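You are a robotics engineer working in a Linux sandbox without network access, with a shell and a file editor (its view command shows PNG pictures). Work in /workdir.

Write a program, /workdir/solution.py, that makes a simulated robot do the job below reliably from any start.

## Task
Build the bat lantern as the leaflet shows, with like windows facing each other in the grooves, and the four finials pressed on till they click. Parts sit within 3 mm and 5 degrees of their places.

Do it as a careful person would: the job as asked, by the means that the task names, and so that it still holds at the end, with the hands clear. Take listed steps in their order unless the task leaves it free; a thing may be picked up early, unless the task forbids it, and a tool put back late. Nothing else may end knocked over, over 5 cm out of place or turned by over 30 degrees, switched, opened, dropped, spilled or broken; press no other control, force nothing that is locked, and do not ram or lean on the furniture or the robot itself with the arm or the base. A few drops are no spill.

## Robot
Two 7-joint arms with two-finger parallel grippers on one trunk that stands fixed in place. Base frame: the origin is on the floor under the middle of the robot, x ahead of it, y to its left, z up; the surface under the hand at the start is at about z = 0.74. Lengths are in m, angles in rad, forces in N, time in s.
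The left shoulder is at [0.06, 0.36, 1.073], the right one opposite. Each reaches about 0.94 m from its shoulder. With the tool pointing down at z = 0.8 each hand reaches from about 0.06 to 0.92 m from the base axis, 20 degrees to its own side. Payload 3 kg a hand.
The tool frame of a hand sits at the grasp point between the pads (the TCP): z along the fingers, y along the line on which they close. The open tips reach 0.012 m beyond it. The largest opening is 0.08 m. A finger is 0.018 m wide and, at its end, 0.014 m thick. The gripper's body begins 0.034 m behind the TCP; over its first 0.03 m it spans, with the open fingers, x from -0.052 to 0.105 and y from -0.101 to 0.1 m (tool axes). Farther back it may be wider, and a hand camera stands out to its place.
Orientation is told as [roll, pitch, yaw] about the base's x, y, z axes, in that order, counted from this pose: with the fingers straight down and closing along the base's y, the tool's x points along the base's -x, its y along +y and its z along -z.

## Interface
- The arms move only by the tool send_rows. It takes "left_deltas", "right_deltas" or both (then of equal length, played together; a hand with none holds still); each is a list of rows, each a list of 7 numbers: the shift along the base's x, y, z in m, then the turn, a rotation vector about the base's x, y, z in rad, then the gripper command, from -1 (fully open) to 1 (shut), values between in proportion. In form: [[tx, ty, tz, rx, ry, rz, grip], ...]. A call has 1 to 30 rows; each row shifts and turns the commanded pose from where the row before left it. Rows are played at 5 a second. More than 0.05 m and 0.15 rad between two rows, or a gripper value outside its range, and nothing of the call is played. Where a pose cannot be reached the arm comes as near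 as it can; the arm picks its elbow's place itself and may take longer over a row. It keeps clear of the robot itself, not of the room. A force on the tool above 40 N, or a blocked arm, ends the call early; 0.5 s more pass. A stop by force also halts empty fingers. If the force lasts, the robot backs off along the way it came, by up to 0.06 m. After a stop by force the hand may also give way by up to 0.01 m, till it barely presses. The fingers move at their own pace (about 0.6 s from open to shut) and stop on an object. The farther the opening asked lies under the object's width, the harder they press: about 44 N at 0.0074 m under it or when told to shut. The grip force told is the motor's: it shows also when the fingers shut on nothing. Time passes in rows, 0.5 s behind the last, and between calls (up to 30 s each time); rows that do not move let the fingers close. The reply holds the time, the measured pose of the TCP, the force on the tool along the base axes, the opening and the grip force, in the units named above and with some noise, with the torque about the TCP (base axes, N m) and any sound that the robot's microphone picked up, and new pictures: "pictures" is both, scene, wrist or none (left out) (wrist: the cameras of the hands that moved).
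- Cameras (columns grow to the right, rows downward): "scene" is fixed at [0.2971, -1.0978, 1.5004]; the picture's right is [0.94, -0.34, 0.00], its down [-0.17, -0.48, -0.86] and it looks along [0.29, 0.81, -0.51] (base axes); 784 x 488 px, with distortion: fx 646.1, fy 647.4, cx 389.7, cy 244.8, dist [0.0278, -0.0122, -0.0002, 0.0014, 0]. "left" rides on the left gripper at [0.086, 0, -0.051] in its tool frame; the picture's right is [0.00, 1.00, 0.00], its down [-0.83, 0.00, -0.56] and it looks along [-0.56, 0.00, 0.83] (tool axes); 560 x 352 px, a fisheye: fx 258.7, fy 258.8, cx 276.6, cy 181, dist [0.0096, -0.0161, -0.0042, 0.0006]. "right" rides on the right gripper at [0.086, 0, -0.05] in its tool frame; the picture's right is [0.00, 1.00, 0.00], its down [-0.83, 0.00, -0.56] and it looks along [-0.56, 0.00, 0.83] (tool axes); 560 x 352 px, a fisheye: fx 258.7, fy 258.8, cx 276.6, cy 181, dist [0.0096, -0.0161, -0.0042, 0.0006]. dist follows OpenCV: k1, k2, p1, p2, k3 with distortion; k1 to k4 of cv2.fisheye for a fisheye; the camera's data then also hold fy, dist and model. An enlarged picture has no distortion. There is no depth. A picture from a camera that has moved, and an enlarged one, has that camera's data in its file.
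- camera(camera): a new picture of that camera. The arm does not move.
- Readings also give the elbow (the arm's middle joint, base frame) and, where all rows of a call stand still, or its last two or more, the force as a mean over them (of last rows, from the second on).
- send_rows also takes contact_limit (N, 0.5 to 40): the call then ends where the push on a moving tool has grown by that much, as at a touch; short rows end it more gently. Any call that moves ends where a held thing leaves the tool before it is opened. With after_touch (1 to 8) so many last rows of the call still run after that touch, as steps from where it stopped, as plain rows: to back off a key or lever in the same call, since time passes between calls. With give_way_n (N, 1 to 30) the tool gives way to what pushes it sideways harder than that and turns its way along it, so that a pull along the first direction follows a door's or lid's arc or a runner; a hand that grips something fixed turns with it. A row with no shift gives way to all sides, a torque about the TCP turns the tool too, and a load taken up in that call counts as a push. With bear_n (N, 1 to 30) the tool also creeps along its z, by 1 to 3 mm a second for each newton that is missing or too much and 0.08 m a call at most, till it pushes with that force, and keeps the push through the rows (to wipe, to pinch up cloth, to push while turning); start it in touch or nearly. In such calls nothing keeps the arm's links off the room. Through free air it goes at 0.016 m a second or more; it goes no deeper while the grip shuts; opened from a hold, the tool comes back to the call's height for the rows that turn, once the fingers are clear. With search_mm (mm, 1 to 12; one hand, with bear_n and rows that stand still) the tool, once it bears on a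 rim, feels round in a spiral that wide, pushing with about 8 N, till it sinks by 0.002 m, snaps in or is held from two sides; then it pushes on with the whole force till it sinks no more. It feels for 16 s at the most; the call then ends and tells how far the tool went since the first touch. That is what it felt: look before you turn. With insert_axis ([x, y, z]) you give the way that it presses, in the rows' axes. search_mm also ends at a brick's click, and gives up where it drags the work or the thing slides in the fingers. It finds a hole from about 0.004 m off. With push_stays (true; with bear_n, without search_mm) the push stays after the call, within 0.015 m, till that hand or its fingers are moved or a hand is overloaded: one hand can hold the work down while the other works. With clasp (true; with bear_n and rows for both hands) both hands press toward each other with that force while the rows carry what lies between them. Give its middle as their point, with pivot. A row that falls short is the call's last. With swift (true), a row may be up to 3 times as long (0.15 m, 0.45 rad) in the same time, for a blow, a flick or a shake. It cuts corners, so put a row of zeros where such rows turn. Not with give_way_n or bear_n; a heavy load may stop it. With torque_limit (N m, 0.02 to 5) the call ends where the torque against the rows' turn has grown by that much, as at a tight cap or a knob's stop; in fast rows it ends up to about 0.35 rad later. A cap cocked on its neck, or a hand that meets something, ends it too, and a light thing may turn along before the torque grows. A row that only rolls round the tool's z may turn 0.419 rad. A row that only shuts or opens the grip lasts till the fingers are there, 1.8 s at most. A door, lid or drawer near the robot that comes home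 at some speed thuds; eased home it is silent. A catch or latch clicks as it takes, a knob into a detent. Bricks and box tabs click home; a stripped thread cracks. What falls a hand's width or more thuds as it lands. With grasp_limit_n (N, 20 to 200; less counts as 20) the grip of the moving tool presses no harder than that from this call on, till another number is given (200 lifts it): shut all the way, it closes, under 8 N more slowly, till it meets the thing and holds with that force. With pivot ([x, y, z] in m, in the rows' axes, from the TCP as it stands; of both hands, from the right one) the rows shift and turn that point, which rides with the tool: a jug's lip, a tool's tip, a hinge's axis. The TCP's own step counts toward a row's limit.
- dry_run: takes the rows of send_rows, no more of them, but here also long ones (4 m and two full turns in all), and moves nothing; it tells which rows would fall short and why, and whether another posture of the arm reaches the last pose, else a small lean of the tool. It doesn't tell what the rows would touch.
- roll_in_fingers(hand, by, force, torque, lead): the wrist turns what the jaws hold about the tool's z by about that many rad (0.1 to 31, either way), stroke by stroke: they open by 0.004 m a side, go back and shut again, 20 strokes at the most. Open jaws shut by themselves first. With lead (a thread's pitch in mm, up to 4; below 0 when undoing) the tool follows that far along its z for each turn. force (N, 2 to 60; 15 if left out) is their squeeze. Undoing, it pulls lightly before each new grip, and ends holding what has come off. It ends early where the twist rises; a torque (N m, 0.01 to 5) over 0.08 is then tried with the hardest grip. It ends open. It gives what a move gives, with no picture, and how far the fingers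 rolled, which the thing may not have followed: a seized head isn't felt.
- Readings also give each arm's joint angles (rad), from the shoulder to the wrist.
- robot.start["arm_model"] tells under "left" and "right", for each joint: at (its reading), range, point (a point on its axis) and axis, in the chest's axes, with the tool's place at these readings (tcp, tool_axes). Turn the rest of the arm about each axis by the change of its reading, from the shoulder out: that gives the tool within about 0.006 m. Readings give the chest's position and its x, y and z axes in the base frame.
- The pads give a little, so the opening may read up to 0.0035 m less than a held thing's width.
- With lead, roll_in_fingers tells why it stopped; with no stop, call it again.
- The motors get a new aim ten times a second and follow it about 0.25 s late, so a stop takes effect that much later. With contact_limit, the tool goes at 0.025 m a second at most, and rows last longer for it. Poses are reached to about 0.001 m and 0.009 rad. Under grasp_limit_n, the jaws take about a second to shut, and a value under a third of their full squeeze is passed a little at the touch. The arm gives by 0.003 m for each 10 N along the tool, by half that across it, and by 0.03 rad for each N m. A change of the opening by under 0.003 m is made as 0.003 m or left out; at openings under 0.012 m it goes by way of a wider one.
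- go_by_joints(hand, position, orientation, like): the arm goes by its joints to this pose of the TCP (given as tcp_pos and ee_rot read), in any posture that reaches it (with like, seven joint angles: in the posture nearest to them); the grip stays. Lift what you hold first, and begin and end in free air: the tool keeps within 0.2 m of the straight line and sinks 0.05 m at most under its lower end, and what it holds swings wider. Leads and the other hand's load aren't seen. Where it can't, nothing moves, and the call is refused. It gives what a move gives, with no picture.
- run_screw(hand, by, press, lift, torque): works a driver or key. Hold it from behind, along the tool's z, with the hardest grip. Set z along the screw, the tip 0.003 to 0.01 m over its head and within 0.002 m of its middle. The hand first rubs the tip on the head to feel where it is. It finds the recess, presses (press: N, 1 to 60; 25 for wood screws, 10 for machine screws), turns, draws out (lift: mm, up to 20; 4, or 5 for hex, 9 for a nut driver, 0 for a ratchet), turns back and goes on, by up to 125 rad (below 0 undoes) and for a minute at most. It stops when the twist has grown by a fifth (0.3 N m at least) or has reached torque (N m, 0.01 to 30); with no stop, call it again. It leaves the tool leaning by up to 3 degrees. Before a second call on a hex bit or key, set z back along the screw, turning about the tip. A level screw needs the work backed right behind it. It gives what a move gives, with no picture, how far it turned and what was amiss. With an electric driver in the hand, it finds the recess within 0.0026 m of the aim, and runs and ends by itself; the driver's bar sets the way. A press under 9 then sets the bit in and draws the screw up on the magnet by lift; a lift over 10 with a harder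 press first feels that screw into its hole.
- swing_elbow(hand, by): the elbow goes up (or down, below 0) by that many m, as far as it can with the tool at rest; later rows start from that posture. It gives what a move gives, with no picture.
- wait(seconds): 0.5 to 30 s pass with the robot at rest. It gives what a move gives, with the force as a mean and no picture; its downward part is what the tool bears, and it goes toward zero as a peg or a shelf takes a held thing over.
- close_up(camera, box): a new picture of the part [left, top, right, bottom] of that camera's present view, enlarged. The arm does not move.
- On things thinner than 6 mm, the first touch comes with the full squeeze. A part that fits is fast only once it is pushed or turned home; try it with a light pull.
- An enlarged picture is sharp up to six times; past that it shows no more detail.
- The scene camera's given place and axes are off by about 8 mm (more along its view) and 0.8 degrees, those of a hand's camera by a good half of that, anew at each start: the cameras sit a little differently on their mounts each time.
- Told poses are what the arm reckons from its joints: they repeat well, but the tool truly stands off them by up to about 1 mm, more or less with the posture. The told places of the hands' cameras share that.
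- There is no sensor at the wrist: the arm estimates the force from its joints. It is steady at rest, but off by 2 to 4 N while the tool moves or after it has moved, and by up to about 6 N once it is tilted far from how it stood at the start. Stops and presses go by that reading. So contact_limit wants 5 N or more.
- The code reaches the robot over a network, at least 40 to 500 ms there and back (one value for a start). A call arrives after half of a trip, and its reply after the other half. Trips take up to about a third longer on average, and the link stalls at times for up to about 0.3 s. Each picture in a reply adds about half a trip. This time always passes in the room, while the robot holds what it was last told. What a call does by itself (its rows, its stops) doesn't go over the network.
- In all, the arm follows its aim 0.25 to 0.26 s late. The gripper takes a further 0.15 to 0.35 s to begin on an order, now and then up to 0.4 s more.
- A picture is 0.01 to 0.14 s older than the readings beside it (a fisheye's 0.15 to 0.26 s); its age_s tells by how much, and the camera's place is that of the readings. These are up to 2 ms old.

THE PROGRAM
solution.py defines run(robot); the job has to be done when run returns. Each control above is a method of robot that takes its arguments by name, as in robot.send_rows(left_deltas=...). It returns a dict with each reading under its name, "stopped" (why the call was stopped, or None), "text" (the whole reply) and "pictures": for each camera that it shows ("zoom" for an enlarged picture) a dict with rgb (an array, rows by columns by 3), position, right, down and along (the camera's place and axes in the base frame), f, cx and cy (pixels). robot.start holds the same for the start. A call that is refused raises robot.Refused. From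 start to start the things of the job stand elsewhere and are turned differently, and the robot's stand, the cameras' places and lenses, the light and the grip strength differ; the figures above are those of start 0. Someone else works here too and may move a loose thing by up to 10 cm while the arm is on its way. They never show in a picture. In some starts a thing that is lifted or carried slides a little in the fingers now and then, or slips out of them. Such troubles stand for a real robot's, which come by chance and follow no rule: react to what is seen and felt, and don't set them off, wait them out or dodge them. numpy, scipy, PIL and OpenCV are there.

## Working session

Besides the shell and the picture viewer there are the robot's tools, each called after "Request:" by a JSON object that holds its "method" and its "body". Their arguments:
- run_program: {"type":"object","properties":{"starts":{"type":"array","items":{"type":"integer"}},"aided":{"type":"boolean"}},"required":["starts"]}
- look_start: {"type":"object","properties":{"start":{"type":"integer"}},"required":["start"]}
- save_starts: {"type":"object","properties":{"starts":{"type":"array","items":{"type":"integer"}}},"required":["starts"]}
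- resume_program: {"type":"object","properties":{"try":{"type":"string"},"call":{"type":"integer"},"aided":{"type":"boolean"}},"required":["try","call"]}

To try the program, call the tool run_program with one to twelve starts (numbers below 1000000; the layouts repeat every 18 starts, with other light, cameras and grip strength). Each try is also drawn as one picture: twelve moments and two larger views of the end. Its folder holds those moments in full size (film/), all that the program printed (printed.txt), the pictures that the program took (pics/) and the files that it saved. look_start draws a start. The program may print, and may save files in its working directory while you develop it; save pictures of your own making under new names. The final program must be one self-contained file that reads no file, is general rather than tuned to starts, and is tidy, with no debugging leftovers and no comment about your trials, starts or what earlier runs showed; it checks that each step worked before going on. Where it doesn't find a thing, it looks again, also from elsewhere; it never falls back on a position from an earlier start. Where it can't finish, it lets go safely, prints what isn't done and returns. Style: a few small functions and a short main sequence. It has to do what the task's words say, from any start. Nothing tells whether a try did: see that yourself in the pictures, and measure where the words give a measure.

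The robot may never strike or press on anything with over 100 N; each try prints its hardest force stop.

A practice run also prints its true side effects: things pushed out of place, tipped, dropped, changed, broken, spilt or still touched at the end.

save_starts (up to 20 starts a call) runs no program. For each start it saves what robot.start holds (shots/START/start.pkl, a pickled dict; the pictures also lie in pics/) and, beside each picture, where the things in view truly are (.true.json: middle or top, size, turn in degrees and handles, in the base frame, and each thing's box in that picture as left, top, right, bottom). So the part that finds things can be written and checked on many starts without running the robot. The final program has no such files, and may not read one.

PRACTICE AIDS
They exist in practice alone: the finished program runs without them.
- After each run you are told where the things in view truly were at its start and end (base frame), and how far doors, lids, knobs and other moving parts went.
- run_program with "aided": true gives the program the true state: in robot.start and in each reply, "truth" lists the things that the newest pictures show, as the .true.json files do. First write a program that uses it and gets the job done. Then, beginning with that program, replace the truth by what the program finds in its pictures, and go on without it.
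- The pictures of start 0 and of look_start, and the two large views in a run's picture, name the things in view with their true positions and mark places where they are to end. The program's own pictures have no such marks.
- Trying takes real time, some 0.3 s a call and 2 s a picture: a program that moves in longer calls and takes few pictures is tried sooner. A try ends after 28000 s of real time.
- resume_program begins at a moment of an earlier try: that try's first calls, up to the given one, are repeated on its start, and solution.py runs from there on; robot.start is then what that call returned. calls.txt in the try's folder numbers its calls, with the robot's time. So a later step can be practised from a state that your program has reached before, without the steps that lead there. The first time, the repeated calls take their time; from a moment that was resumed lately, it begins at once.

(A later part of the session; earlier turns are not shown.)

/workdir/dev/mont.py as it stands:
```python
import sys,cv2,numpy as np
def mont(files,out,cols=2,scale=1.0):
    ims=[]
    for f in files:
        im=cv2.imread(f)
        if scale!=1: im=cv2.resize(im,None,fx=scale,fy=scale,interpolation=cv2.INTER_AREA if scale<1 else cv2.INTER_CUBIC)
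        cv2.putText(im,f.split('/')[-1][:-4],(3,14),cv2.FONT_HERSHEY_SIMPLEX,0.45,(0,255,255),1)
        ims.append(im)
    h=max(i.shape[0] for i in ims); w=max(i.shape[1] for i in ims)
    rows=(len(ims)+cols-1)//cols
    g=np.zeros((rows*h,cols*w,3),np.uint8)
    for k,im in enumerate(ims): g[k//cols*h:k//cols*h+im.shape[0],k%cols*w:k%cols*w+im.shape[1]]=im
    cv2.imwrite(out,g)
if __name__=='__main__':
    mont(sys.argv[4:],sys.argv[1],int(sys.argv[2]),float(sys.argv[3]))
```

```bash
cd /workdir; cat src/c_see.py; cat src/b_shapes.py
```

```text
# ---------------------------------------------------------------- seeing

class View:
    """A picture with the place of its camera, and what is known to block the sight in it."""

    def __init__(self, picture, mount=np.eye(4), screens=()):
        self.lens, self.screens = picture, list(screens)
        axes = np.column_stack([picture[axis] for axis in ("right", "down", "along")])
        self.told = pose(picture["position"], Rotation.from_matrix(axes).as_rotvec())
        self.camera = self.told @ mount
        self.light = cv2.GaussianBlur((np.asarray(picture["rgb"], np.float32) / 255) ** 2.2, (0, 0), 0.8) + 0.001
        self.size = np.array(self.light.shape[1::-1])
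        self.cache = {}

    def pixels(self, points, camera=None):
        return lens_pixels(self.lens, moved(inv(self.camera if camera is None else camera), points))

    def sees(self, points, things):
        """Which points lie in the picture and behind none of the things, given as (shape, pose)."""
        pixels, eye = self.pixels(points), self.camera[:3, 3]
        seen = ((pixels > 4) & (pixels < self.size - 5)).all(1)
        rays = unit(points - eye)
        seen &= rays @ self.camera[:3, 2] > 0.5
        for shape, place in self.screens + list(things):
            middle = moved(place, shape.middle) - eye
            near = seen & (norm(np.cross(rays, middle), axis=1) < shape.radius)
            if near.any():
                seen[near] = ~shape.hides(moved(inv(place), points[near]), moved(inv(place), eye))
        return seen

    def edge_maps(self, blur):
        """For eight directions across an edge, how surely there is such an edge at each pixel."""
        if blur not in self.cache:
            smooth = cv2.GaussianBlur(16 * self.light ** 0.25, (0, 0), blur / 2)
            slope_x, slope_y = (cv2.Sobel(smooth, -1, *order, scale=(1 + blur) / 12) for order in ((1, 0), (0, 1)))
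            xx, xy, yy = (np.einsum("ijk,ijk->ij", *pair) for pair in
                          ((slope_x, slope_x), (slope_x, slope_y), (slope_y, slope_y)))
            maps = []
            for angle in np.arange(8) * np.pi / 8:
                across = xx * np.cos(angle) ** 2 + xy * np.sin(2 * angle) + yy * np.sin(angle) ** 2
                sureness = (across / (xx + yy + 0.05)) ** 4
                maps.append(cv2.GaussianBlur(sureness.astype(np.float32), (0, 0), blur / 2))
            self.cache[blur] = np.array(maps)
        return self.cache[blur]


def lens_pixels(lens, points):
    """Where points, given in a camera's own axes, fall in its picture."""
    flat = points[..., :2] / np.maximum(points[..., 2:], 1e-4)
    if lens.get("model") == "fisheye":
        angle = np.arctan(norm(flat, axis=-1, keepdims=True))
        flat = unit(flat) * angle * np.polyval([*lens["dist"][::-1], 1], angle ** 2)
    elif "dist" in lens:
        flat = flat * np.polyval([lens["dist"][1], lens["dist"][0], 1], (flat ** 2).sum(-1, keepdims=True))
    return flat * (lens["f"], lens.get("fy", lens["f"])) + (lens["cx"], lens["cy"])


def sample(image, pixels):
    return cv2.remap(image, np.asarray(pixels, np.float32), None, cv2.INTER_LINEAR, borderMode=cv2.BORDER_REPLICATE)


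def outline(view, shape, place, others, frame):
    """The shape's visible edge points: pixels, directions across, and pixel motion per step of the frame."""
    facing = np.einsum("ijk,ik->ij", shape.normals, unit(moved(inv(place), view.camera[:3, 3]) - shape.points))
    chosen = np.flatnonzero((facing.min(1) * facing.max(1) < 0) | shape.drawn & (facing.max(1) > 0.12))
    hiders = [(shape, place), *others] if len(shape.bodies) > 1 else others
    chosen = chosen[view.sees(moved(place, shape.points[chosen]), hiders)]
    points = moved(place, shape.points[chosen])
    pixels = view.pixels(points)
    slopes = np.stack([view.pixels(points + 1e-5 * axis) - pixels for axis in (X, Y, Z)], axis=2) / 1e-5
    along = np.einsum("ijk,ik->ij", slopes, shape.tangents[chosen] @ place[:3, :3].T)
    turning = np.cross((points - frame[:3, 3])[:, None], slopes)
    motion = np.concatenate([slopes @ frame[:3, :3], turning @ frame[:3, :3]], axis=2)
    return pixels, unit(along[:, ::-1] * (1, -1)), motion, chosen


def edge_offsets(view, pixels, across, reach):
    """How far across each edge point the picture's edge lies, and how distinct it is (0 to 1)."""
    steps = np.arange(-reach - 1, reach + 1.01, 0.5)
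    line = pixels[:, None] + steps[:, None] * across[:, None]
    along = across[:, None, ::-1] * (1, -1)
    profile = sum(sample(view.light, line + side * along) for side in (-1, 0, 1)) / 3
    slope = norm((profile[:, 2:] - profile[:, :-2]) / profile.mean(1, keepdims=True) ** 0.7, axis=2)
    before, peak, after = slope[:, :-2], slope[:, 1:-1], slope[:, 2:]
    merit = peak * ((peak >= before) & (peak > after)) * np.exp(-(steps[2:-2] / reach) ** 2)
    best = (np.arange(len(pixels)), merit.argmax(1))
    fine = 0.25 * (after - before)[best] / np.maximum((2 * peak - before - after)[best], 1e-6)
    return steps[2:-2][best[1]] + fine.clip(-0.5, 0.5), merit[best] ** 2 / (merit[best] ** 2 + 0.025 ** 2)


def nudged(place, frame, step):
    return frame @ pose(step[:3], step[3:]) @ inv(frame) @ place


def rough_fit(shape, guess, views, spread, others, frame):
    """A random search, narrowed round by round, for the step that lays most edges on the pictures' edges."""
    step, cloud = np.zeros(6), RANDOM.normal(size=(1500, 6)) * spread
    for blur in (5, 5, 3, 3, 1.5):
        matches = [np.zeros((1, len(cloud)))]
        for view in views:
            pixels, across, motion, _ = outline(view, shape, nudged(guess, frame, step), others, frame)
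            few = RANDOM.permutation(len(pixels))[:300]
            spots = (pixels[few, :, None] + motion[few] @ cloud.T).round().astype(int)
            direction = np.round(np.arctan2(across[few, 1], across[few, 0]) / np.pi * 8).astype(int) % 8
            matches.append(view.edge_maps(blur)[direction[:, None], spots[:, 1].clip(0, view.size[1] - 1),
                                                spots[:, 0].clip(0, view.size[0] - 1)])
        scores = np.concatenate(matches).mean(0) - 0.008 * (((step + cloud) / spread) ** 2).sum(1)
        leaders = cloud[np.argsort(-scores)[:30]]
        step, leaders = step + leaders[0], leaders - leaders[0]
        cloud = np.r_[leaders, np.repeat(leaders, 20, 0) + RANDOM.normal(size=(600, 6)) * spread * blur / 20]
    return step


def fit(shape, guess, views, spread, others=(), frame=None):
    """The pose near the guess that matches the pictures best, and the share of its edges that show in them.

    The spread tells how far off the guess may be, in mm and degrees along the axes of the frame.
    """
    frame = pose(guess[:3, 3]) if frame is None else frame
    spread = np.array(spread) * np.repeat([MM, DEG], 3)
    step, shares = rough_fit(shape, guess, views, spread, others, frame), [0]
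    for reach in (5, 4, 3, 3, 2, 2, 2):
        normal, pull, shares = np.diag(spread ** -2), -step / spread ** 2, []
        for view in views:
            pixels, across, motion, _ = outline(view, shape, nudged(guess, frame, step), others, frame)
            if len(pixels) > 10:
                offsets, sureness = edge_offsets(view, pixels, across, reach)
                slopes = np.einsum("ij,ijk->ik", across, motion)
                weights = sureness * (1 - (offsets / reach) ** 2).clip(0) ** 2 * min(4, 150 / len(pixels))
                normal, pull = normal + slopes.T * weights @ slopes, pull + slopes.T * weights @ offsets
                shares += list(sureness * (abs(offsets) < 1.2))
        step = step + np.linalg.solve(normal, pull)
    place = nudged(guess, frame, step)
    return place, np.mean(shares or [0]) * (lowest([(shape, place)]) > TABLE_MIDDLE[2] - 0.012)


def best_fit(fits):
    return max(fits, key=lambda found: found[1])


def fit_near_or_far(shape, guess, views, near, far, others, frame=None):
    """Fits with a small spread, and with a large one where that matches clearly better."""
    fits = [fit(shape, guess, views, near, others, frame)]
    fits += [fit(shape, guess, views, far, others, frame) for _ in range(2) if fits[0][1] < 0.85]
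    best = best_fit(fits)
    return best if best[1] > fits[0][1] + 0.06 else fits[0]


def fit_part(shape, guess, views, near, far, others, frame=None):
    """Fits a part. A fallen post or window is also tried slid along and end for end, as its long edges still match."""
    place, share = fit_near_or_far(shape, guess, views, near, far, others, frame)
    if shape not in (POST, *WINDOWS) or tilt(place) < 30:
        return place, share
    ends = [place, place @ at(0, 0, 110 if shape is POST else 90) @ spin(X, 180)]
    lengthwise = (0.6, 0.6, 10, 0.6, 0.6, 1)
    return best_fit(fit(shape, end, views, lengthwise, others, end @ pose(shape.middle)) for end in ends * 3)


def tints(view, points):
    """The colours at points, as logarithms of red over green, green over blue, and green."""
    red, green, blue = np.moveaxis(np.log(sample(view.light, view.pixels(points))), -1, 0)
    return np.stack([red - green, green - blue, green], -1)


def table_field(view, things, height):
    """A grid of points over the table, and which of them the camera sees well."""
    field = np.stack(np.meshgrid(np.arange(0.3, 1.05, 0.002), np.arange(-0.6, 0.65, 0.002), [height]), -1)[:, :, 0]
    rays = unit(field - view.camera[:3, 3])
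    seen = view.sees(field.reshape(-1, 3), things).reshape(field.shape[:2])
    return field, seen & (rays[..., 2] < -0.55) & (rays @ view.camera[:3, 2] > 0.65)


def mat_tint(view, height):
    """The mat's colour in this camera: it is the least red of the large areas."""
    field, seen = table_field(view, [], height)
    colours = tints(view, field)[seen]
    low, high = np.percentile(colours[:, 0], [4, 16])
    return np.median(colours[(colours[:, 0] > low) & (colours[:, 0] < high)], axis=0)


def coloured(view, kind, points, mat):
    """Which points show a kind's colour rather than that of the mat, the wood or another kind."""
    mat_and_wood = [(0, 0, 0), (0, 0, -1), (0.49, 0.51, 0.3), (0.49, 0.51, -0.7)]
    palette = [kind.tint] + mat_and_wood + [other.tint for other in KINDS.values()]
    colours = tints(view, points) - mat
    return np.argmin([norm((colours - tint) * (1, 1, 0.3), axis=-1) for tint in palette], axis=0) == 0


def colour_spots(view, kind, things, height, mat):
    """Points of a level plane where the picture shows a kind's colour and none of the known things."""
    field, seen = table_field(view, things, height)
    mask = (seen & coloured(view, kind, field, mat)).astype(np.uint8)
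    for operation in (cv2.MORPH_OPEN, cv2.MORPH_CLOSE):
        mask = cv2.morphologyEx(mask, operation, np.ones((3, 3)))
    count, labels = cv2.connectedComponents(mask)
    spots = [field[labels == label] for label in range(1, count)]
    face = np.prod(np.sort(2 * kind.shape.half)[1:]) / 0.002 ** 2
    return [spot.mean(0) for spot in sorted(spots, key=len, reverse=True) if 0.1 * face < len(spot) < 6 * face]


def rests_at(view, kind, spot, floor, tumbled=False):
    """Poses in which a part could stand or lie at a spot of a picture; for one that has tumbled, lean there."""
    eye, shape = view.camera[:3, 3], kind.shape
    leaning = [spin(X, lean) @ spin(Z, roll) for lean in range(20, 180, 25) for roll in range(0, 360 // kind.turns, 45)]
    for rest in leaning if tumbled else kind.rests:
        for yaw in range(0, 360 if tilt(rest) > 1 else 360 // kind.turns, 30):
            guess = spin(Z, yaw) @ rest @ pose(-shape.middle)
            height = floor - lowest([(shape, guess)])
            yield pose(eye + (spot - eye) * (height - eye[2]) / (spot[2] - eye[2])) @ guess


def best_guess(shape, guesses, views, things):
    """The best fit from any of several rough guesses, and how well it matches. The first view counts most."""
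    def about(place):
        return pose(moved(place, shape.middle))

    def refined(guess):
        place, share = fit_part(shape, guess, views, (2, 2, 1.5, 4, 4, 3), (7, 7, 10, 10, 10, 5), things, about(guess))
        return place, (share + fit(shape, place, views[:1], (1, 1, 1, 0.1, 0.1, 0.1), things)[1]) / 2

    fits = [fit(shape, guess, views[:1], (6, 6, 1.5, 5, 5, 10), things, about(guess)) for guess in guesses]
    return best_fit(refined(place) for place, _ in sorted(fits, key=lambda found: -found[1])[:3])


def grounded(shape, place, view, floor):
    """A pose that all but rests on the floor, set level if it is a lying finial's and slid along the line of sight."""
    if shape is FINIAL and tilt(place) > 80:
        place = nudged(place, pose(moved(place, shape.middle)), np.r_[0, 0, 0, np.cross(Z, place[:3, 2]) * place[2, 2]])
    rise, ray = floor - lowest([(shape, place)]), place[:3, 3] - view.camera[:3, 3]
    return pose(ray * rise / ray[2]) @ place if -5 * MM < -rise < 3 * MM else place


# ---------------------------------------------------------------- the kit

CORNERS = [(40, -40), (40, 40), (-40, -40), (-40, 40)]
SOCKETS = [(-10, 165), (65, 165), (-10, 235), (65, 235)]
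STANDS = [(40, -150), (110, -150), (40, -260), (110, -260)]
DOWN, LYING = spin(Y, 180), spin(Y, 90)


def window_shape(half_figure):
    figure = half_figure + [(-x, z) for x, z in half_figure[::-1] if x]
    pane = [(x * 18.1 + 8 * np.cos(a), 45 + z * 28.4 + 8 * np.sin(a))
            for quarter, (x, z) in enumerate(((1, 1), (-1, 1), (-1, -1), (1, -1)))
            for a in (quarter * 90 + np.arange(0, 91, 30)) * DEG]
    return Shape([block(34.5, 1.5, 0, 90)], [(np.array([(x, depth * side, z) for x, z in line + line[:1]]), Y * side)
                                             for line, depth in ((pane, 0.45), (figure, 0.75)) for side in (1, -1)])


def post_shape():
    groove = np.array([(9, y, z) for y, z in ((-2.1, 100.5), (-2.1, 9.5), (2.1, 9.5), (2.1, 100.5))])
    marks = [(moved(turn, outline), moved(turn, normal)) for turn in (spin(Z, a) for a in range(0, 360, 90))
             for outline, normal in ((groove, X), (rectangle(2, 2.1, 100.5, 7)[:4], Z))]
    return Shape([block(5, 5, 0, 9.5), block(9, 9, 9.5, 100.5), lathed((100.5, 3), (114.5, 3), (116, 1.5))], marks)


def frame_shape():
    """The top frame is seen as one slab with marks, and it is in the way as four bars."""
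    outlines = [rectangle(29, 29, 3)] + [circle(3.4, 3, *xy) for xy in CORNERS]
    frame = Shape([block(52, 52, -3, 3)], [(line * (1, 1, side), Z * side) for side in (1, -1) for line in outlines])
    frame.bodies = Shape([moved(spin(Z, a), block(11.5, 52, -3, 3, 40.5)) for a in range(0, 360, 90)]).bodies
    return frame


BASE = Shape([block(56, 56, 0, 16)], [(circle(15.6, 16), Z)] + [(rectangle(5.3, 5.3, 16, *xy), Z) for xy in CORNERS])
CANDLE = Shape([lathed((0, 15), (38.5, 15), (40, 13.5)), lathed((39, 2), (43.5, 3.9), (46, 4.3), (52, 3.1), (59, 0.2))])
POST = post_shape()
BAT = window_shape([(0, 38.1), (2.6, 42.8), (6.3, 39.9), (9.1, 44.4), (13.6, 41.7), (16.7, 47.1), (22.8, 46.3),
                    (19.4, 53), (12.1, 55.5), (7.9, 51.2), (3.6, 50.3), (2.8, 55.7), (1.6, 53)])
STAR = window_shape([(0, 65.1), (4.7, 52.6), (17.9, 51.9), (7.8, 43.7), (11.1, 30.6), (0, 37.9)])
WINDOWS = (BAT, STAR)
FRAME = frame_shape()
FINIAL = Shape([lathed((0, 7.5), (12, 7.5), (15.5, 6.1), (22, 0.5))], [(circle(3.3, 0), -Z)], spacing=0.6)
ROOF = Shape([block(28.1, 28.1, 0, 6), np.r_[block(33, 33, 6, 7.2), rectangle(6.7, 6.7, 35.4)],
              lathed((35.4, 6.5), (49, 6.5), (51, 4.8))])
BOARD = Shape([block(11.2, 11.2, 0, 9, *xy) for xy in SOCKETS] + [block(8, 40.8, 0, 12, *xy) for xy in STANDS]
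              + [block(59, 4, 0, 9, -60, y) for y in (-128, -172)], [(rectangle(260, 360, 0, 120), Z)], spacing=3)
LEAFLET = np.r_[rectangle(100, 212, 0, 278), rectangle(5, 212, 262, 333)]
BACKDROP = Shape([LEAFLET, block(10, 600, 0, 600, 395)], spacing=8)

Grip = namedtuple("Grip", "site width cost clearance")
Kind = namedtuple("Kind", "name shape tint turns depth rests grips")


def grips(site, width, most_lean, cost=0, clearance=1.2):
    """Ways to hold a part by a site, with the fingers closing along the site's y and their tips clear of the floor."""
    return [Grip(site @ spin(Y, lean) @ DOWN, width * MM, cost, clearance * MM)
            for lean in range(-most_lean, most_lean + 1, 15)]


def askew_site(shape, degrees):
    """The site between the two spots where the pads meet a lying shape that is turned against them."""
    turn = spin(X, degrees) @ LYING
    reach = shape.corners @ turn[:3, 1]
    spots = [shape.corners[abs(reach - end) < 0.6 * MM].mean(0) for end in (reach.min(), reach.max())]
    return pose(np.mean(spots, axis=0)) @ turn


def post_grips():
    """Across the post, with the fingers along it or at right angles to it."""
    for z, cost in ((89, 0), (75, 4), (60, 4), (42, 6), (25, 6)):
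        yield from grips(at(0, 0, z), 18, 120, cost)
        yield from grips(at(7, 0, z) @ LYING, 18, 30, cost + 10, clearance=11)


def window_grips():
    """By the faces at the top, by the side edges, or by the faces anywhere round the rim."""
    yield from grips(at(0, 0, 79), 3, 15)
    for z, cost in ((80, 2), (62, 5), (40, 8), (15, 8)):
        yield from grips(at(0, 0, z, 90), 69, 135, cost, clearance=0)
    for x, z, side in ((0, 83, 0), (26, 81, 45), (28, 60, 90), (28, 30, 90), (26, 9, 135), (0, 7, 180)):
        yield from grips(at(x, 0, z) @ spin(Y, side), 3, 45, 10)


def finial_grips():
    """Across the finial, or askew between its tip and its foot."""
    yield from grips(at(0, 0, 10.5), 15, 105)
    for askew, cost in ((15, 5), (30, 12), (45, 12), (60, 3), (75, 3), (90, 3)):
        for turn in {askew, 180 - askew, 180 + askew, 360 - askew}:
            yield from grips(askew_site(FINIAL, turn), 23, 30, cost)


UPRIGHT_OR_LYING = [np.eye(4), LYING]
WINDOW_RESTS = [np.eye(4), spin(X, 90)]
KINDS = {kind.name: kind for kind in (
    Kind("base", BASE, (0.44, 0.38, 0.9), 4, 0, [np.eye(4)], []),
    Kind("candle", CANDLE, (0.17, 0.14, 0.9), 36, 6 * MM, UPRIGHT_OR_LYING, grips(at(0, 0, 30), 30, 90)),
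    Kind("post", POST, (0.84, 0.88, -1.9), 4, 9.5 * MM, UPRIGHT_OR_LYING, [*post_grips()]),
    Kind("bat window", BAT, (1.37, 2.1, -0.8), 2, 91 * MM, WINDOW_RESTS, [*window_grips()]),
    Kind("star window", STAR, (1.03, -1.7, -2), 2, 91 * MM, WINDOW_RESTS, [*window_grips()]),
    Kind("top frame", FRAME, (0.44, 0.38, 0.9), 4, 15.5 * MM, [np.eye(4)],
         grips(at(0, 40.5, 0), 23, 30) + grips(at(0, 40.5, 0, 180), 23, 30)),
    Kind("finial", FINIAL, (0.49, 1.15, 0), 12, 9.5 * MM, UPRIGHT_OR_LYING, [*finial_grips()]),
    Kind("roof", ROOF, (-0.98, 0.73, -1), 4, 6 * MM, [np.eye(4)],
         grips(at(0, 0, 46.5), 13, 30) + grips(at(0, 0, 6.6), 66, 150, 10, clearance=0)))}


class Part:
    """One piece: its seat on the base, the points of other parts that bear it, and where it is now."""

    def __init__(self, name, seat, supports=(), holder=None):
        self.kind, self.shape = KINDS[name], KINDS[name].shape
        self.seat, self.supports, self.holder = seat, supports, holder
        self.place, self.last_seen, self.seated, self.snapped = None, None, False, False
        self.tries, self.grasps = 0, []

    def lose(self):
        self.place, self.last_seen, self.seated = None, self.place, False

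    def corners(self):
        return moved(self.place, self.shape.corners)

    def middle(self):
        return moved(self.last_seen if self.place is None else self.place, self.shape.middle)


def lantern_parts():
    """All parts in the leaflet's order."""
    base = Part("base", np.eye(4))
    on_base = [(base, (*xy, 16)) for xy in CORNERS]
    posts = [Part("post", at(*xy, 6.5), on_base, at(*socket, 0)) for xy, socket in zip(CORNERS, SOCKETS)]
    windows, names = [], ["bat window"] * 2 + ["star window"] * 2
    for name, (x, y), stand in zip(names, [(40, 0), (-40, 0), (0, 40), (0, -40)], STANDS):
        grooves = [(post, ((4 * u + x) / 5, (4 * v + y) / 5, 107))
                   for post, (u, v) in zip(posts, CORNERS) if u == x or v == y]
        windows.append(Part(name, at(x, y, 16, 90 if x else 0), grooves, at(*stand, 0, 90)))
    on_pins = [(post, (*xy, 122)) for post, xy in zip(posts, CORNERS)]
    frame = Part("top frame", at(0, 0, 110), on_pins, at(-60, -150, 12))
    on_frame = [(frame, (*xy, 113)) for xy in CORNERS]
    return [base, Part("candle", at(0, 0, 10), on_base), *posts, *windows, frame,
            *[Part("finial", at(*xy, 113), on_frame) for xy in CORNERS], Part("roof", at(0, 0, 107), on_frame)]
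```

```bash
cd /workdir/runs/028_start96; python3 /workdir/dev/mont.py /tmp/m.png 3 0.6 f048.jpg f184.jpg f186.jpg f187.jpg f188.jpg f190.jpg f191.jpg f192.jpg
```

```text
(no output)
```

View /tmp/m.png

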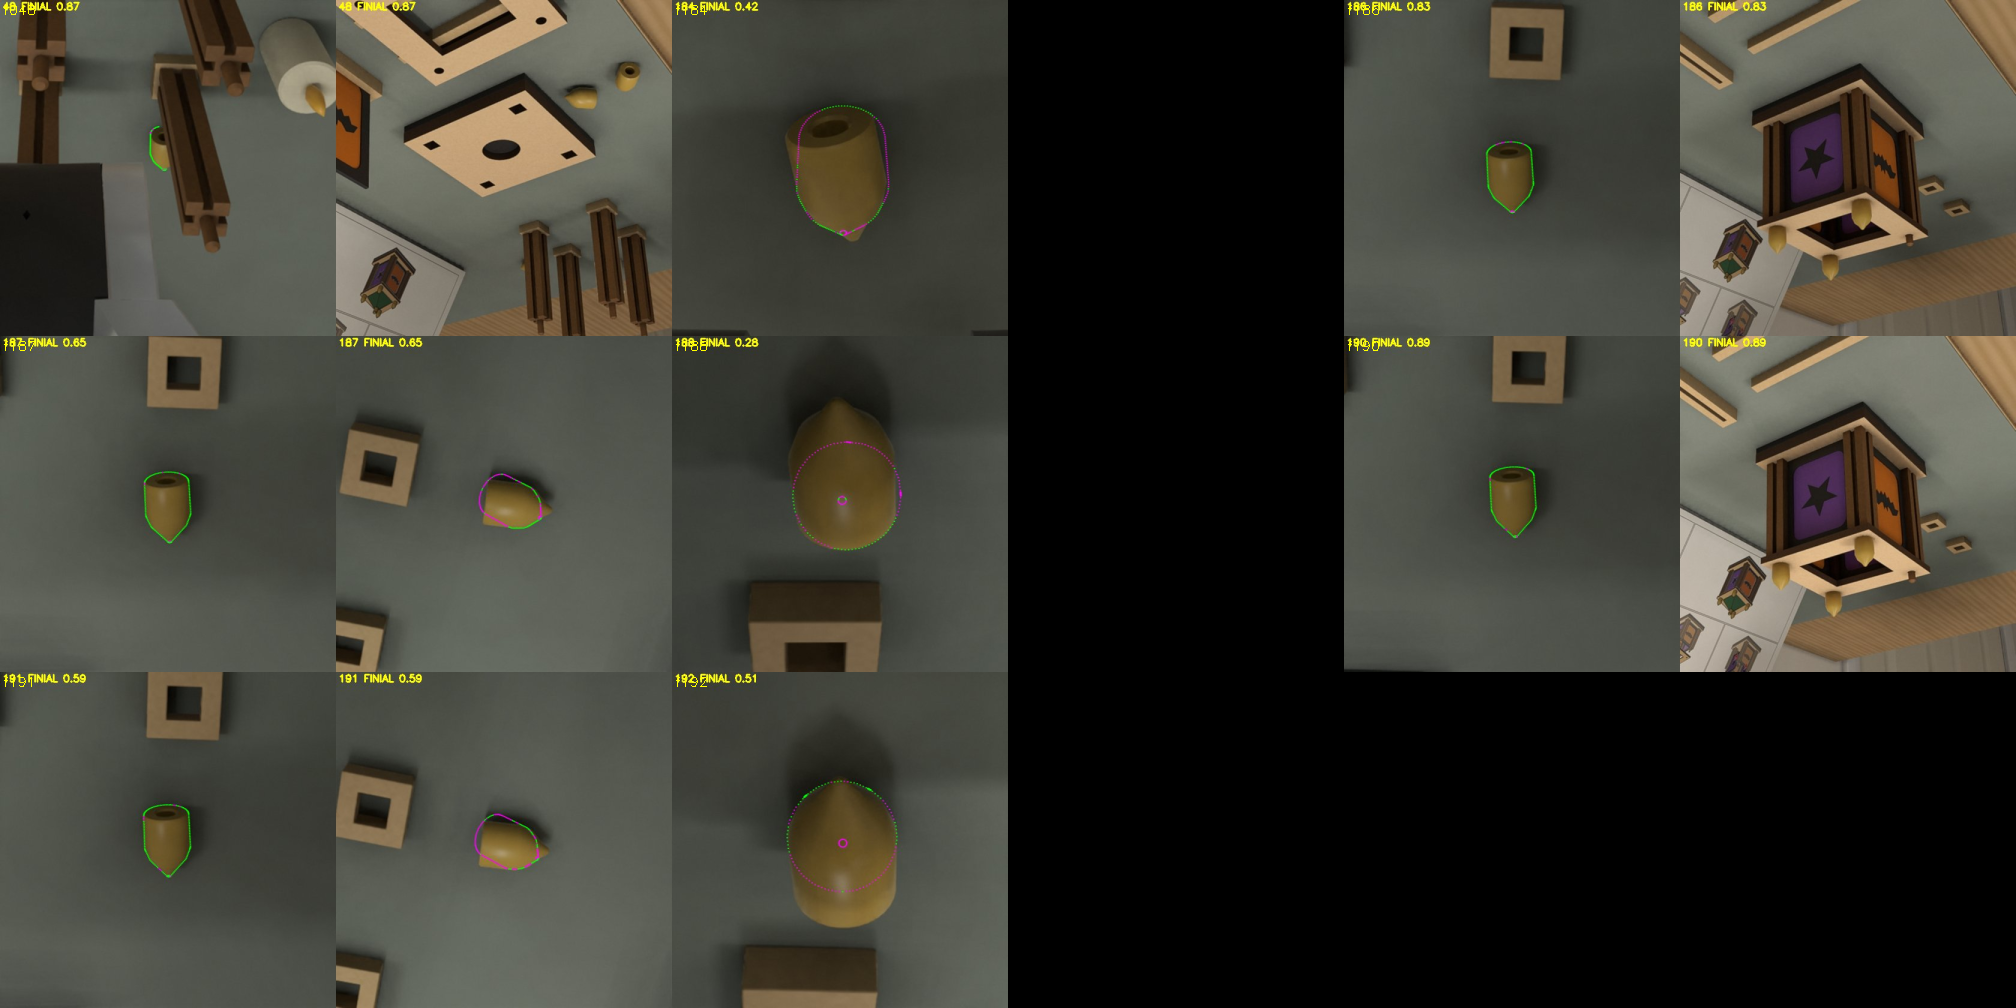

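```bash
cd /workdir; grep -v SHORT runs/028_start92/log.txt | grep -E "FINIAL|finial|PRINT|sweep" | cut -c1-200 | sed -E 's/moved \[0.0, 0.0, 0.0\] \[0.0, 0.0, 0.0\] //' | head -110
```

```text
  91.0 search ['finial', 'finial', 'finial', 'finial']
  99.0    rest13#42 FINIAL sh 0.82 (0.80/247 0.90/56) at [707.8, 47.2, 753.1] rpy[-5.3, 88.6, 109.6] 
  99.0    rest13#44 FINIAL sh 0.86 (0.87/165 0.84/171) at [761.3, -162.0, 753.2] rpy[-69.8, 85.6, 67.4] 
  99.0    rest13#46 FINIAL sh 0.91 (0.93/146 0.75/51) at [782.0, 14.5, 753.5] rpy[35.0, 88.7, 164.9] 
  99.0    rest13#48 FINIAL sh 0.87 (0.83/255 0.96/162) at [655.5, 10.6, 752.9] rpy[-67.1, 86.0, -16.6] 
 214.7 PRINT the post slipped out of the fingers
 274.5 advance =========== finial #14 try 1 call 135
 274.5   -> plan_for finial w23 left -70/-18>-120/-14 aside cost 26.2 goal [478.0, 118.0, 747.0]
 285.1    nof#74 FINIAL sh 0.82 (0.83/164) moved [2.1, -1.85, 0.22] [2.48, -0.66, 1.22] at [657.9, 9.2, 752.9] rpy[-48.4, 86.5, 3.3] 
 296.8 PRINT the finial slipped out of the fingers
 303.0 advance =========== finial #14 try 2 call 145
 303.0 search ['finial']
 307.8    rest1#76 FINIAL sh 0.51 (0.44/192 0.74/79) at [676.5, -4.5, 746.4] rpy[24.1, -81.5, -142.1] 
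 307.8    rest13#78 FINIAL sh 0.85 (0.84/169 0.86/71) at [688.3, -1.2, 752.0] rpy[50.1, 83.4, -133.0] 
 322.6    nof#79 FINIAL sh 0.82 (0.71/168 0.90/157) moved [-0.09, -0.02, -0.74] [1.32, 1.1, -0.01] at [688.3, -1.2, 751.9] rpy[72.7, 86.0, -110.4] 
 406.1 advance =========== finial #13 try 1 call 198
 406.1   -> plan_for finial w23 left 9/-14>-120/-15 aside cost 26.3 goal [478.0, 118.0, 747.0]
 415.5    nof#94 FINIAL sh 0.80 (0.80/164) moved [1.18, 0.42, 0.1] [1.57, 1.28, 1.04] at [784.1, 15.6, 752.8] rpy[19.7, 87.8, 150.6] 
 434.6    nof#96 FINIAL sh 0.68 (0.71/142 0.66/211) moved [-0.04, 0.05, 0.03] [0.07, -1.06, 0.31] at [477.5, 117.4, 776.8] rpy[-14.5, -88.7, -165.2] 
 446.1    nof#97 FINIAL sh 0.76 (0.76/165) moved [0.26, 0.8, 0.18] [-0.17, -1.68, 0.02] at [478.1, 118.7, 746.9] rpy[5.9, -88.3, 174.2] 
 695.1 PRINT the top frame slipped out of the fingers
 766.1 advance =========== finial #11 try 1 call 351
 766.1   -> plan_for finial w15 left -65/-29>-120/45 aside cost 13.8 goal [472.0, -4.0, 741.0]
 780.8    nof#155 FINIAL sh 0.86 (0.87/168) moved [1.46, -1.24, 0.24] [1.91, -4.88, 0.42] at [709.7, 46.5, 752.9] rpy[-93.7, 84.6, 21.6] 
 797.9    nof#157 FINIAL sh 0.85 (0.85/146 -) moved [-0.24, -1.89, 1.49] [0.14, -0.21, -0.29] at [471.9, -4.5, 772.3] rpy[0.4, -14.7, -120.3] 
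 809.7    nof#158 FINIAL sh 0.82 (0.82/162) moved [0.37, 0.68, 1.59] [0.04, -0.18, -5.79] at [472.3, -2.9, 740.8] rpy[0.1, -0.0, -125.8] 
 809.7 advance =========== finial #11 try 2 call 369
 809.7   -> plan_for finial w15 right 24/0>23/0 seat cost 4.0 goal [691.0, -110.0, 859.0]
 828.0    nof#159 FINIAL sh 0.87 (0.88/188) moved [-0.54, -0.47, 0.34] [0.03, 0.68, 5.53] at [471.7, -3.5, 739.5] rpy[-0.5, -0.4, -120.3] 
 844.9    nof#162 FINIAL sh 0.95 (0.96/130 -) moved [0.1, 0.17, 0.13] [0.42, 0.42, -0.01] at [691.4, -109.1, 893.9] rpy[0.2, 0.3, 23.3] 
 870.3    nof#166 FINIAL sh 0.83 (0.85/178 0.78/153) moved [0.5, -0.79, 1.48] [-1.46, -0.43, 0.37] at [692.2, -110.4, 860.6] rpy[-1.4, -0.6, -6.0] 
 870.3 advance =========== finial #11 try 3 call 393
 888.8 advance =========== finial #12 try 1 call 399
 888.8   -> plan_for finial w15 right 137/-4>0/0 aside cost 22.5 goal [462.0, -1.0, 747.0]
 895.9    nof#167 FINIAL sh 0.67 (0.69/257) moved [1.68, 0.0, -0.01] [-0.92, 0.72, -0.67] at [763.6, -161.8, 752.7] rpy[-91.9, 87.1, 44.7] 
 917.6    nof#169 FINIAL sh 0.77 (0.64/201 0.92/154) moved [-0.23, -0.17, 0.37] [-0.23, 1.22, -0.11] at [461.9, -1.0, 777.4] rpy[-159.2, 88.4, -159.3] 
 929.2    nof#170 FINIAL sh 0.62 (0.62/262) moved [0.48, 0.71, 0.18] [0.08, 1.42, -0.07] at [462.9, -0.4, 746.9] rpy[176.8, 88.6, 176.7] 
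 929.2 advance =========== finial #12 try 2 call 418
 929.2   -> plan_for finial w15 right 179/-30>90/45 aside cost 13.3 goal [458.0, -117.0, 741.0]
 940.7    nof#171 FINIAL sh 0.77 (0.78/168) moved [-0.8, 1.42, -0.01] [-4.09, 0.98, -0.14] at [462.0, 1.0, 746.7] rpy[-103.6, 85.9, -103.8] 
 959.5    nof#173 FINIAL sh 0.86 (0.81/103 -) moved [-0.28, 2.31, 2.12] [0.5, -0.79, -0.4] at [458.4, -115.0, 773.1] rpy[-0.5, -15.2, 89.8] 
 970.7    nof#174 FINIAL sh 0.87 (0.86/162) moved [-0.99, 2.37, 1.28] [-0.4, 0.16, 0.97] at [457.0, -114.9, 740.5] rpy[0.2, 0.2, 91.0] 
 970.7 advance =========== finial #12 try 3 call 437
 970.7   -> plan_for finial w15 left -29/0>-36/0 seat cost 4.4 goal [701.0, -31.0, 859.0]
 987.2    nof#175 FINIAL sh 0.84 (0.83/192) moved [0.44, 0.32, 1.03] [0.21, -0.5, 1.63] at [457.4, -114.4, 740.3] rpy[-0.3, 0.0, 92.6] 
1002.7    nof#178 FINIAL sh 0.85 (0.85/130 0.51/27) moved [-1.29, 0.48, 1.04] [0.16, 1.35, 0.06] at [700.0, -29.9, 893.7] rpy[-0.6, 1.3, -36.7] 
1020.4    nof#182 FINIAL sh 0.90 (0.89/178 0.91/168) moved [0.16, -0.2, 0.59] [-0.22, 0.02, 0.19] at [702.2, -30.7, 859.8] rpy[-0.2, -0.0, -7.0] 
1020.4 advance =========== finial #13 try 2 call 456
1020.4   -> plan_for finial w15 left 0/44>-90/-30 aside cost 13.1 goal [489.0, 121.0, 741.0]
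1031.1    nof#183 FINIAL sh 0.70 (0.68/193) moved [-0.89, 0.27, 1.89] [-1.79, -0.81, -2.42] at [476.8, 118.4, 748.6] rpy[66.4, -87.9, 111.2] 
1048.8    nof#185 FINIAL sh 0.77 (0.68/136 0.88/148) moved [-0.63, 1.32, 0.5] [-0.63, 1.39, 0.33] at [486.6, 121.2, 771.5] rpy[-1.4, 14.5, -89.7] 
1060.6    nof#186 FINIAL sh 0.75 (0.75/168) moved [0.94, 2.32, 0.94] [-0.21, -0.24, -2.02] at [489.8, 123.1, 740.1] rpy[0.2, -0.0, -92.0] 
1060.6 advance =========== finial #13 try 3 call 473
1060.6   -> plan_for finial w15 right 27/0>22/0 seat cost 4.0 goal [613.0, -100.0, 859.0]
1076.9    nof#187 FINIAL sh 0.84 (0.85/184) moved [-0.98, -0.4, 1.06] [-0.67, 1.41, -0.17] at [488.8, 121.3, 740.3] rpy[-1.1, -0.8, -92.2] 
1092.2    nof#190 FINIAL sh 0.88 (0.88/112 -) moved [0.3, -0.04, 1.33] [0.07, -1.39, -0.03] at [613.2, -100.1, 895.1] rpy[-0.5, -1.2, 22.9] 
1113.2    nof#194 FINIAL sh 0.90 (0.82/178 0.97/168) moved [-0.59, -0.47, 0.21] [-0.52, 0.44, -0.04] at [612.2, -100.7, 859.7] rpy[-0.6, 0.4, -7.1] 
1113.2 advance =========== finial #14 try 3 call 495
1113.2   -> plan_for NONE finial
1113.2 advance =========== finial #14 try 8 call 495
1113.2   -> plan_for NONE finial
1113.2   -> plan_for NONE finial
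1113.2 PRINT there is no way to get at the finial
1149.2 advance =========== finial #14 try 9 call 497
1149.2 search ['finial']
1153.0    rest1#196 FINIAL sh 0.90 (0.90/166 0.91/176) at [686.8, -2.3, 752.3] rpy[-15.0, 86.4, 161.9] 
1165.3    nof#197 FINIAL sh 0.86 (0.86/169 -) moved [0.68, -0.12, -2.16] [-0.67, 2.85, -0.48] at [687.7, -2.4, 750.5] rpy[-2.4, 87.2, 174.1] 
1165.3 advance =========== finial #14 try 10 call 510
1165.3   -> plan_for NONE finial
1165.3   -> plan_for NONE finial
1165.3 PRINT there is no way to get at the finial
1199.3 advance =========== finial #14 try 11 call 512
1199.3 search ['finial']
1204.0    rest1#199 FINIAL sh 0.88 (0.88/169 0.87/175) at [686.5, -2.3, 752.4] rpy[10.1, 86.7, -173.3] 
1215.8    nof#200 FINIAL sh 0.88 (0.88/168 -) moved [0.67, -0.09, -2.05] [0.35, 2.96, -0.37] at [687.3, -2.4, 750.6] rpy[7.9, 87.0, -175.8] 
1215.8 advance =========== finial #14 try 12 call 525
1215.8   -> plan_for NONE finial
1215.8   -> plan_for NONE finial
1215.8 PRINT there is no way to get at the finial
1249.5 advance =========== finial #14 try 13 call 527
1249.5 search ['finial']
1254.4    rest1#202 FINIAL sh 0.87 (0.86/168 0.89/178) at [686.6, -2.5, 752.2] rpy[21.7, 86.3, -162.1] 
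1266.3    nof#203 FINIAL sh 0.88 (0.88/168 -) moved [0.44, 0.15, -1.45] [0.74, 1.7, 0.86] at [687.2, -2.3, 751.2] rpy[22.9, 88.1, -160.1] 
1266.3 advance =========== finial #14 try 14 call 540
1266.3   -> plan_for NONE finial
1266.3   -> plan_for NONE finial
1266.3 PRINT there is no way to get at the finial
1300.6 advance =========== finial #14 try 15 call 542
1300.6 search ['finial']
1305.5    rest1#205 FINIAL sh 0.89 (0.86/166 0.90/175) at [686.9, -2.4, 752.3] rpy[-3.8, 87.5, 173.0] 
1317.2    nof#206 FINIAL sh 0.87 (0.87/165 -) moved [0.3, 0.07, -1.69] [-0.2, 1.99, 0.0] at [687.2, -2.4, 751.0] rpy[4.2, 88.0, -179.0] 
1317.2 advance =========== finial #14 try 16 call 555
1317.2   -> plan_for NONE finial
1317.2   -> plan_for NONE finial
1317.2 PRINT there is no way to get at the finial
1351.4 advance =========== finial #14 try 17 call 557
1351.4 search ['finial']
1356.0    rest1#208 FINIAL sh 0.87 (0.87/168 0.86/178) at [686.6, -2.4, 752.3] rpy[12.8, 86.3, -171.0] 
1368.2    nof#209 FINIAL sh 0.89 (0.87/168 -) moved [0.68, 0.02, -1.77] [0.42, 2.22, 0.68] at [687.4, -2.4, 750.9] rpy[13.7, 87.7, -169.4] 
1368.2 advance =========== finial #14 try 18 call 570
1368.2   -> plan_for NONE finial
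1368.2   -> plan_for NONE finial
1368.2 PRINT there is no way to get at the finial
1402.0 advance =========== finial #14 try 19 call 572
1402.0 search ['finial']
1406.6    rest1#211 FINIAL sh 0.86 (0.86/168 0.86/178) at [686.7, -2.6, 752.1] rpy[15.6, 86.2, -168.7] 
1418.4    nof#212 FINIAL sh 0.88 (0.88/169 -) moved [0.77, 0.08, -2.05] [0.67, 3.78, 0.77] at [687.5, -2.6, 750.6] rpy[9.2, 86.1, -174.4] 
1418.4 advance =========== finial #14 try 20 call 585
1418.4   -> plan_for NONE finial
1418.4   -> plan_for NONE finial
```

```bash
cd /workdir; cat src/e_plan.py
```

```text
# ---------------------------------------------------------------- planning

Plan = namedtuple("Plan", "cost arm turn grip goal seats")
SLACK = 10 * MM  # how much wider than a part the fingers open
CELL = 15 * MM  # the step in which ways across the table are searched
MAKESHIFT = 8  # grips that cost this much serve only to set a part aside


def by_edges(grip):
    """Whether a grip spans a whole window or roof."""
    return grip.width > 0.06


def early_release(grip):
    """A window held by its edges is let go this far above its seat, before the fingers meet the pins."""
    return 0.122 - grip.site[2, 3] if by_edges(grip) else 0


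def grasp(place, shape, grip, leeway=0):
    """The tool pose for a grip, raised till the fingertips clear what the part rests on; None if too high."""
    pad = (8, 3, 12.6) if by_edges(grip) else (6.8, 3, 10.4)
    site = place @ grip.site
    tool = site @ pose(-3.5 * MM * Z)
    tips = lowest(fingers(tool, grip.width + SLACK))
    tool = raised(tool, max(0, lowest([(shape, place)]) + grip.clearance - tips))
    return tool if (abs(moved(inv(tool), site[:3, 3])) < np.array(pad) * MM + leeway).all() else None


def awkwardness(arm, tools):
    """A first guess at how hard tool poses are for an arm: leaning, twisted or far away."""
    heading = np.arctan2(-tools[..., 1, 0], -tools[..., 0, 0]) + arm.sign * 30 * DEG
    reach = norm(tools[..., :2, 3] - 0.2 * tools[..., :2, 2] - arm.pivots[0, :2], axis=-1)
    return (tilt(tools) / 25) ** 2 + 0.2 * (1 - np.cos(heading)) + (reach / 0.8) ** 6 + 30 * tools[..., 2, 1] ** 2


def crowding(arm, tool, opening, things, floor, lift):
    """How tight it is to bring the hand straight down to a pose; infinite where it can't be done."""
    room = lowest([(PALM, tool)]) - floor - 2 * MM
    for height in (0, 0.015, 0.03, 0.06, 0.1):
        room = gap(hand(raised(tool, height), opening), things, min(room, 0.015)) if room > MM else 0
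    postures = [arm.posture(raised(tool, height)) for height in (0, lift) if room > MM]
    if not postures or any(joints is None for joints in postures):
        return np.inf
    wrist = arm.forward(postures[0])[2][4:5]
    clear = all(shape.distance(moved(inv(place), wrist))[0] > 0.075 for shape, place in things)
    strain = postures[0][4] ** 2 / 4 + 30 * max(0, 1.1 - min(joints[3] for joints in postures)) ** 2
    return 5 * MM / room + strain if clear and wrist[0, 2] > floor + 0.08 else np.inf


def grasps(part):
    """Each (grip, turn of the part, tool pose) that takes a part from above."""
    for grip, yaw in product(part.kind.grips, range(0, 360, 360 // part.kind.turns)):
        tool = grasp(part.place @ spin(Z, yaw), part.shape, grip)
        if tool is not None and tool[2, 2] < -0.6 and abs(tool[2, 1]) < 0.45:
            yield grip, spin(Z, yaw), tool


def grasp_options(arms, part, places, costs, seats):
    """Each grasp that has not been tried twice, with the tool's poses at the goals and a first guess at the costs."""
    steepest = np.where(seats, -0.93 if part.shape is FINIAL else -0.24, -0.6)
    for grip, turn, tool in grasps(part):
        puts = places @ inv(part.place @ turn) @ tool
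        allowed = (puts[:, 2, 2] < steepest) & (abs(puts[:, 2, 1]) < 0.3) & ~(seats & (grip.cost >= MAKESHIFT))
        repeats = sum(norm(tool - earlier) < 0.1 for earlier in part.grasps)
        for arm in arms if allowed.any() and repeats < 2 else []:
            guesses = np.where(allowed, costs + awkwardness(arm, puts), np.inf) + awkwardness(arm, tool)
            yield guesses + grip.cost + 3 * repeats, arm, turn, grip, tool, puts


def best_plan(arms, part, goals, things, floor):
    """The easiest way to take a part to one of the goals, given as (pose, cost, whether it is the seat)."""
    places, costs, seats = (np.array(column) for column in zip(*goals))
    sorts = [np.flatnonzero(costs // 5 == level) for level in np.unique(costs // 5)]
    options = sorted(grasp_options(arms, part, places, costs, seats), key=lambda option: option[0].min())
    best, itself = Plan(np.inf, *[None] * 5), [(part.shape, part.place)]
    for guesses, arm, turn, grip, tool, puts in options:
        if guesses.min() + 0.7 >= best.cost:
            break
        opening = min(grip.width + SLACK, WIDEST)
        taking = crowding(arm, tool, opening, things + itself, lowest(itself), 0.055)
        for index in np.concatenate([sort[np.argsort(guesses[sort])[:12]] for sort in sorts]):
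            if guesses[index] + taking + 0.35 < best.cost:
                early = early_release(grip) * seats[index]
                lift = part.kind.depth * seats[index] + 0.025 - early
                putting = crowding(arm, raised(puts[index], early), opening, things, floor(places[index, :3, 3]), lift)
                if guesses[index] + taking + putting < best.cost:
                    best = Plan(guesses[index] + taking + putting, arm, turn, grip, places[index], seats[index])
    return best if best.arm else None


def pokes(arms, points, leans, edge=8):
    """Each (arm, tool pose) that sets a shut finger's lower edge on one of the (point, cost), the easiest first."""
    ways = [(arm, pose(point) @ spin(Z, heading) @ spin(Y, lean) @ DOWN @ at(edge * np.sign(lean), 5, -12), cost)
            for arm, (point, cost), heading, lean in product(arms, points, range(0, 360, 30), leans)]
    return [way[:2] for way in sorted(ways, key=lambda way: awkwardness(*way[:2]) + 5 * way[2])]


def points_behind(part, heading, floor):
    """From where a fingertip can sweep into a part: on the floor, over the holders or near the part's top."""
    cloud = moved(part.place, part.shape.cloud)
    top = cloud[:, 2].max()
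    heights = {floor - 2 * MM, floor + 13.5 * MM, max(top - 8 * MM, floor + 13.5 * MM)}
    for height, aside in product([height for height in heights if height < top - 3 * MM], (0, -0.3, 0.3, -0.6, 0.6)):
        above = moved(spin(Z, -heading), cloud[cloud[:, 2] > height + MM] * (1, 1, 0))
        line = above.mean(0) + aside * np.ptp(above[:, 1]) / 2 * Y - np.outer(np.arange(0.1, 0, -0.002), X)
        yield moved(spin(Z, heading), line[np.argmax(KDTree(above).query(line)[0] < 0.022)]) + height * Z, abs(aside)


def points_on(part, heading, floor):
    """Where a fingertip can press on a part to draw it along, which it follows only in part."""
    for aside in (0, -0.55, 0.55):
        inner = moved(part.place, part.shape.middle + aside * part.shape.half * Z)
        line = inner + np.outer(np.arange(0.06, -0.001, -0.0005), Z)
        for point in line[part.shape.distance(moved(inv(part.place), line)) < 0][:1]:
            yield point - 3 * MM * Z, abs(aside)


def way_out(arms, part, things, floor, free):
    """The shortest chain of free shifts that takes a part to where it can be grasped or will topple; else None."""
    ways = [(arm, tool, min(grip.width + SLACK, WIDEST)) for grip, _, tool in grasps(part) for arm in arms]
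    steps = sorted(product((-1, 0, 1), (-1, 0, 1), [0]), key=norm)
    paths, reached = [np.zeros((1, 3))], {(0, 0, 0)}
    for path in paths:
        motion = pose(path[-1] * CELL)
        takeable = (crowding(arm, motion @ tool, opening, things, floor, 0.055) < 2 for arm, tool, opening in ways)
        if len(path) > 2 and (any(takeable) if ways else gap([(part.shape, motion @ part.place)], things) > 0.02):
            return path * CELL
        for cell in path[-1] + steps if len(path) < 22 else []:
            if tuple(cell) not in reached and free(cell * CELL):
                paths.append(np.r_[path, [cell]])
            reached.add(tuple(cell))
    return None


def sweeps(arms, part, things, floor):
    """Lists of (heading, shift), the best first: toward a way out, then toward more room."""
    cloud = moved(part.place, part.shape.cloud)
    foot = cloud[cloud[:, 2] < cloud[:, 2].min() + 4 * MM] + 2.5 * MM * Z

    def room(shift):
        return gap([(part.shape, pose(shift) @ part.place)], things, 0.05)

    def free(shift):
        """The part can ride up on low things, but its foot can't."""
        stumbles = (shape.distance(moved(inv(place), foot + shift)).min() < -MM for shape, place in things)
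        return room(shift + 18 * MM * Z) > -MM and not any(stumbles)

    shifts = [(heading, shift) for heading in range(0, 360, 15)
              for shift in takewhile(free, np.outer(np.arange(1, 10) * CELL, moved(spin(Z, heading), X)))]
    if (path := way_out(arms, part, things, floor, free)) is not None:
        yield ranked(shifts, lambda shift: (CELL * np.arange(len(path)) - 2 * norm(path - shift, axis=1)).max() - CELL)
    yield ranked(shifts, lambda shift: 0.02 + room(shift) - abs(norm(shift) - 0.05) / 10)


def ranked(shifts, gain):
    """The (heading, shift) that gain something, the best first."""
    gains = np.array([gain(shift) for _, shift in shifts])
    return [shifts[index] for index in np.argsort(-gains) if gains[index] > 0]


def best_sweep(arms, part, things, floor):
    """How the shut fingers can move a part toward the open, as (arm, first tool pose, shift); else None."""
    @cache
    def starts(points, heading):
        ways = pokes(arms, list(points(part, heading, floor)), range(-45, 46, 15))
        ways = (way for way in ways if gap(hand(raised(way[1], 9 * MM), 0), [(part.shape, part.place)]) > 0)
        ways = (way for way in ways if all(norm((way[1] - earlier)[:3, 3]) > 0.01 for earlier in part.grasps))
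        return list(islice((way for way in ways if crowding(*way, 0, things, floor, 0.04) < 6), 80))

    for shifts in sweeps(arms, part, things, floor):
        for points, (heading, shift) in product((points_behind, points_on), shifts):
            shift = shift + CELL * unit(shift)
            for arm, tool in starts(points, heading * (points is points_behind)):
                stations = (pose(shift * share) @ tool for share in (1, 0.5, 0.25, 0.75))
                if all(crowding(arm, station, 0, things, floor, 0.04) < 6 for station in stations):
                    return arm, tool, shift
    return None
```

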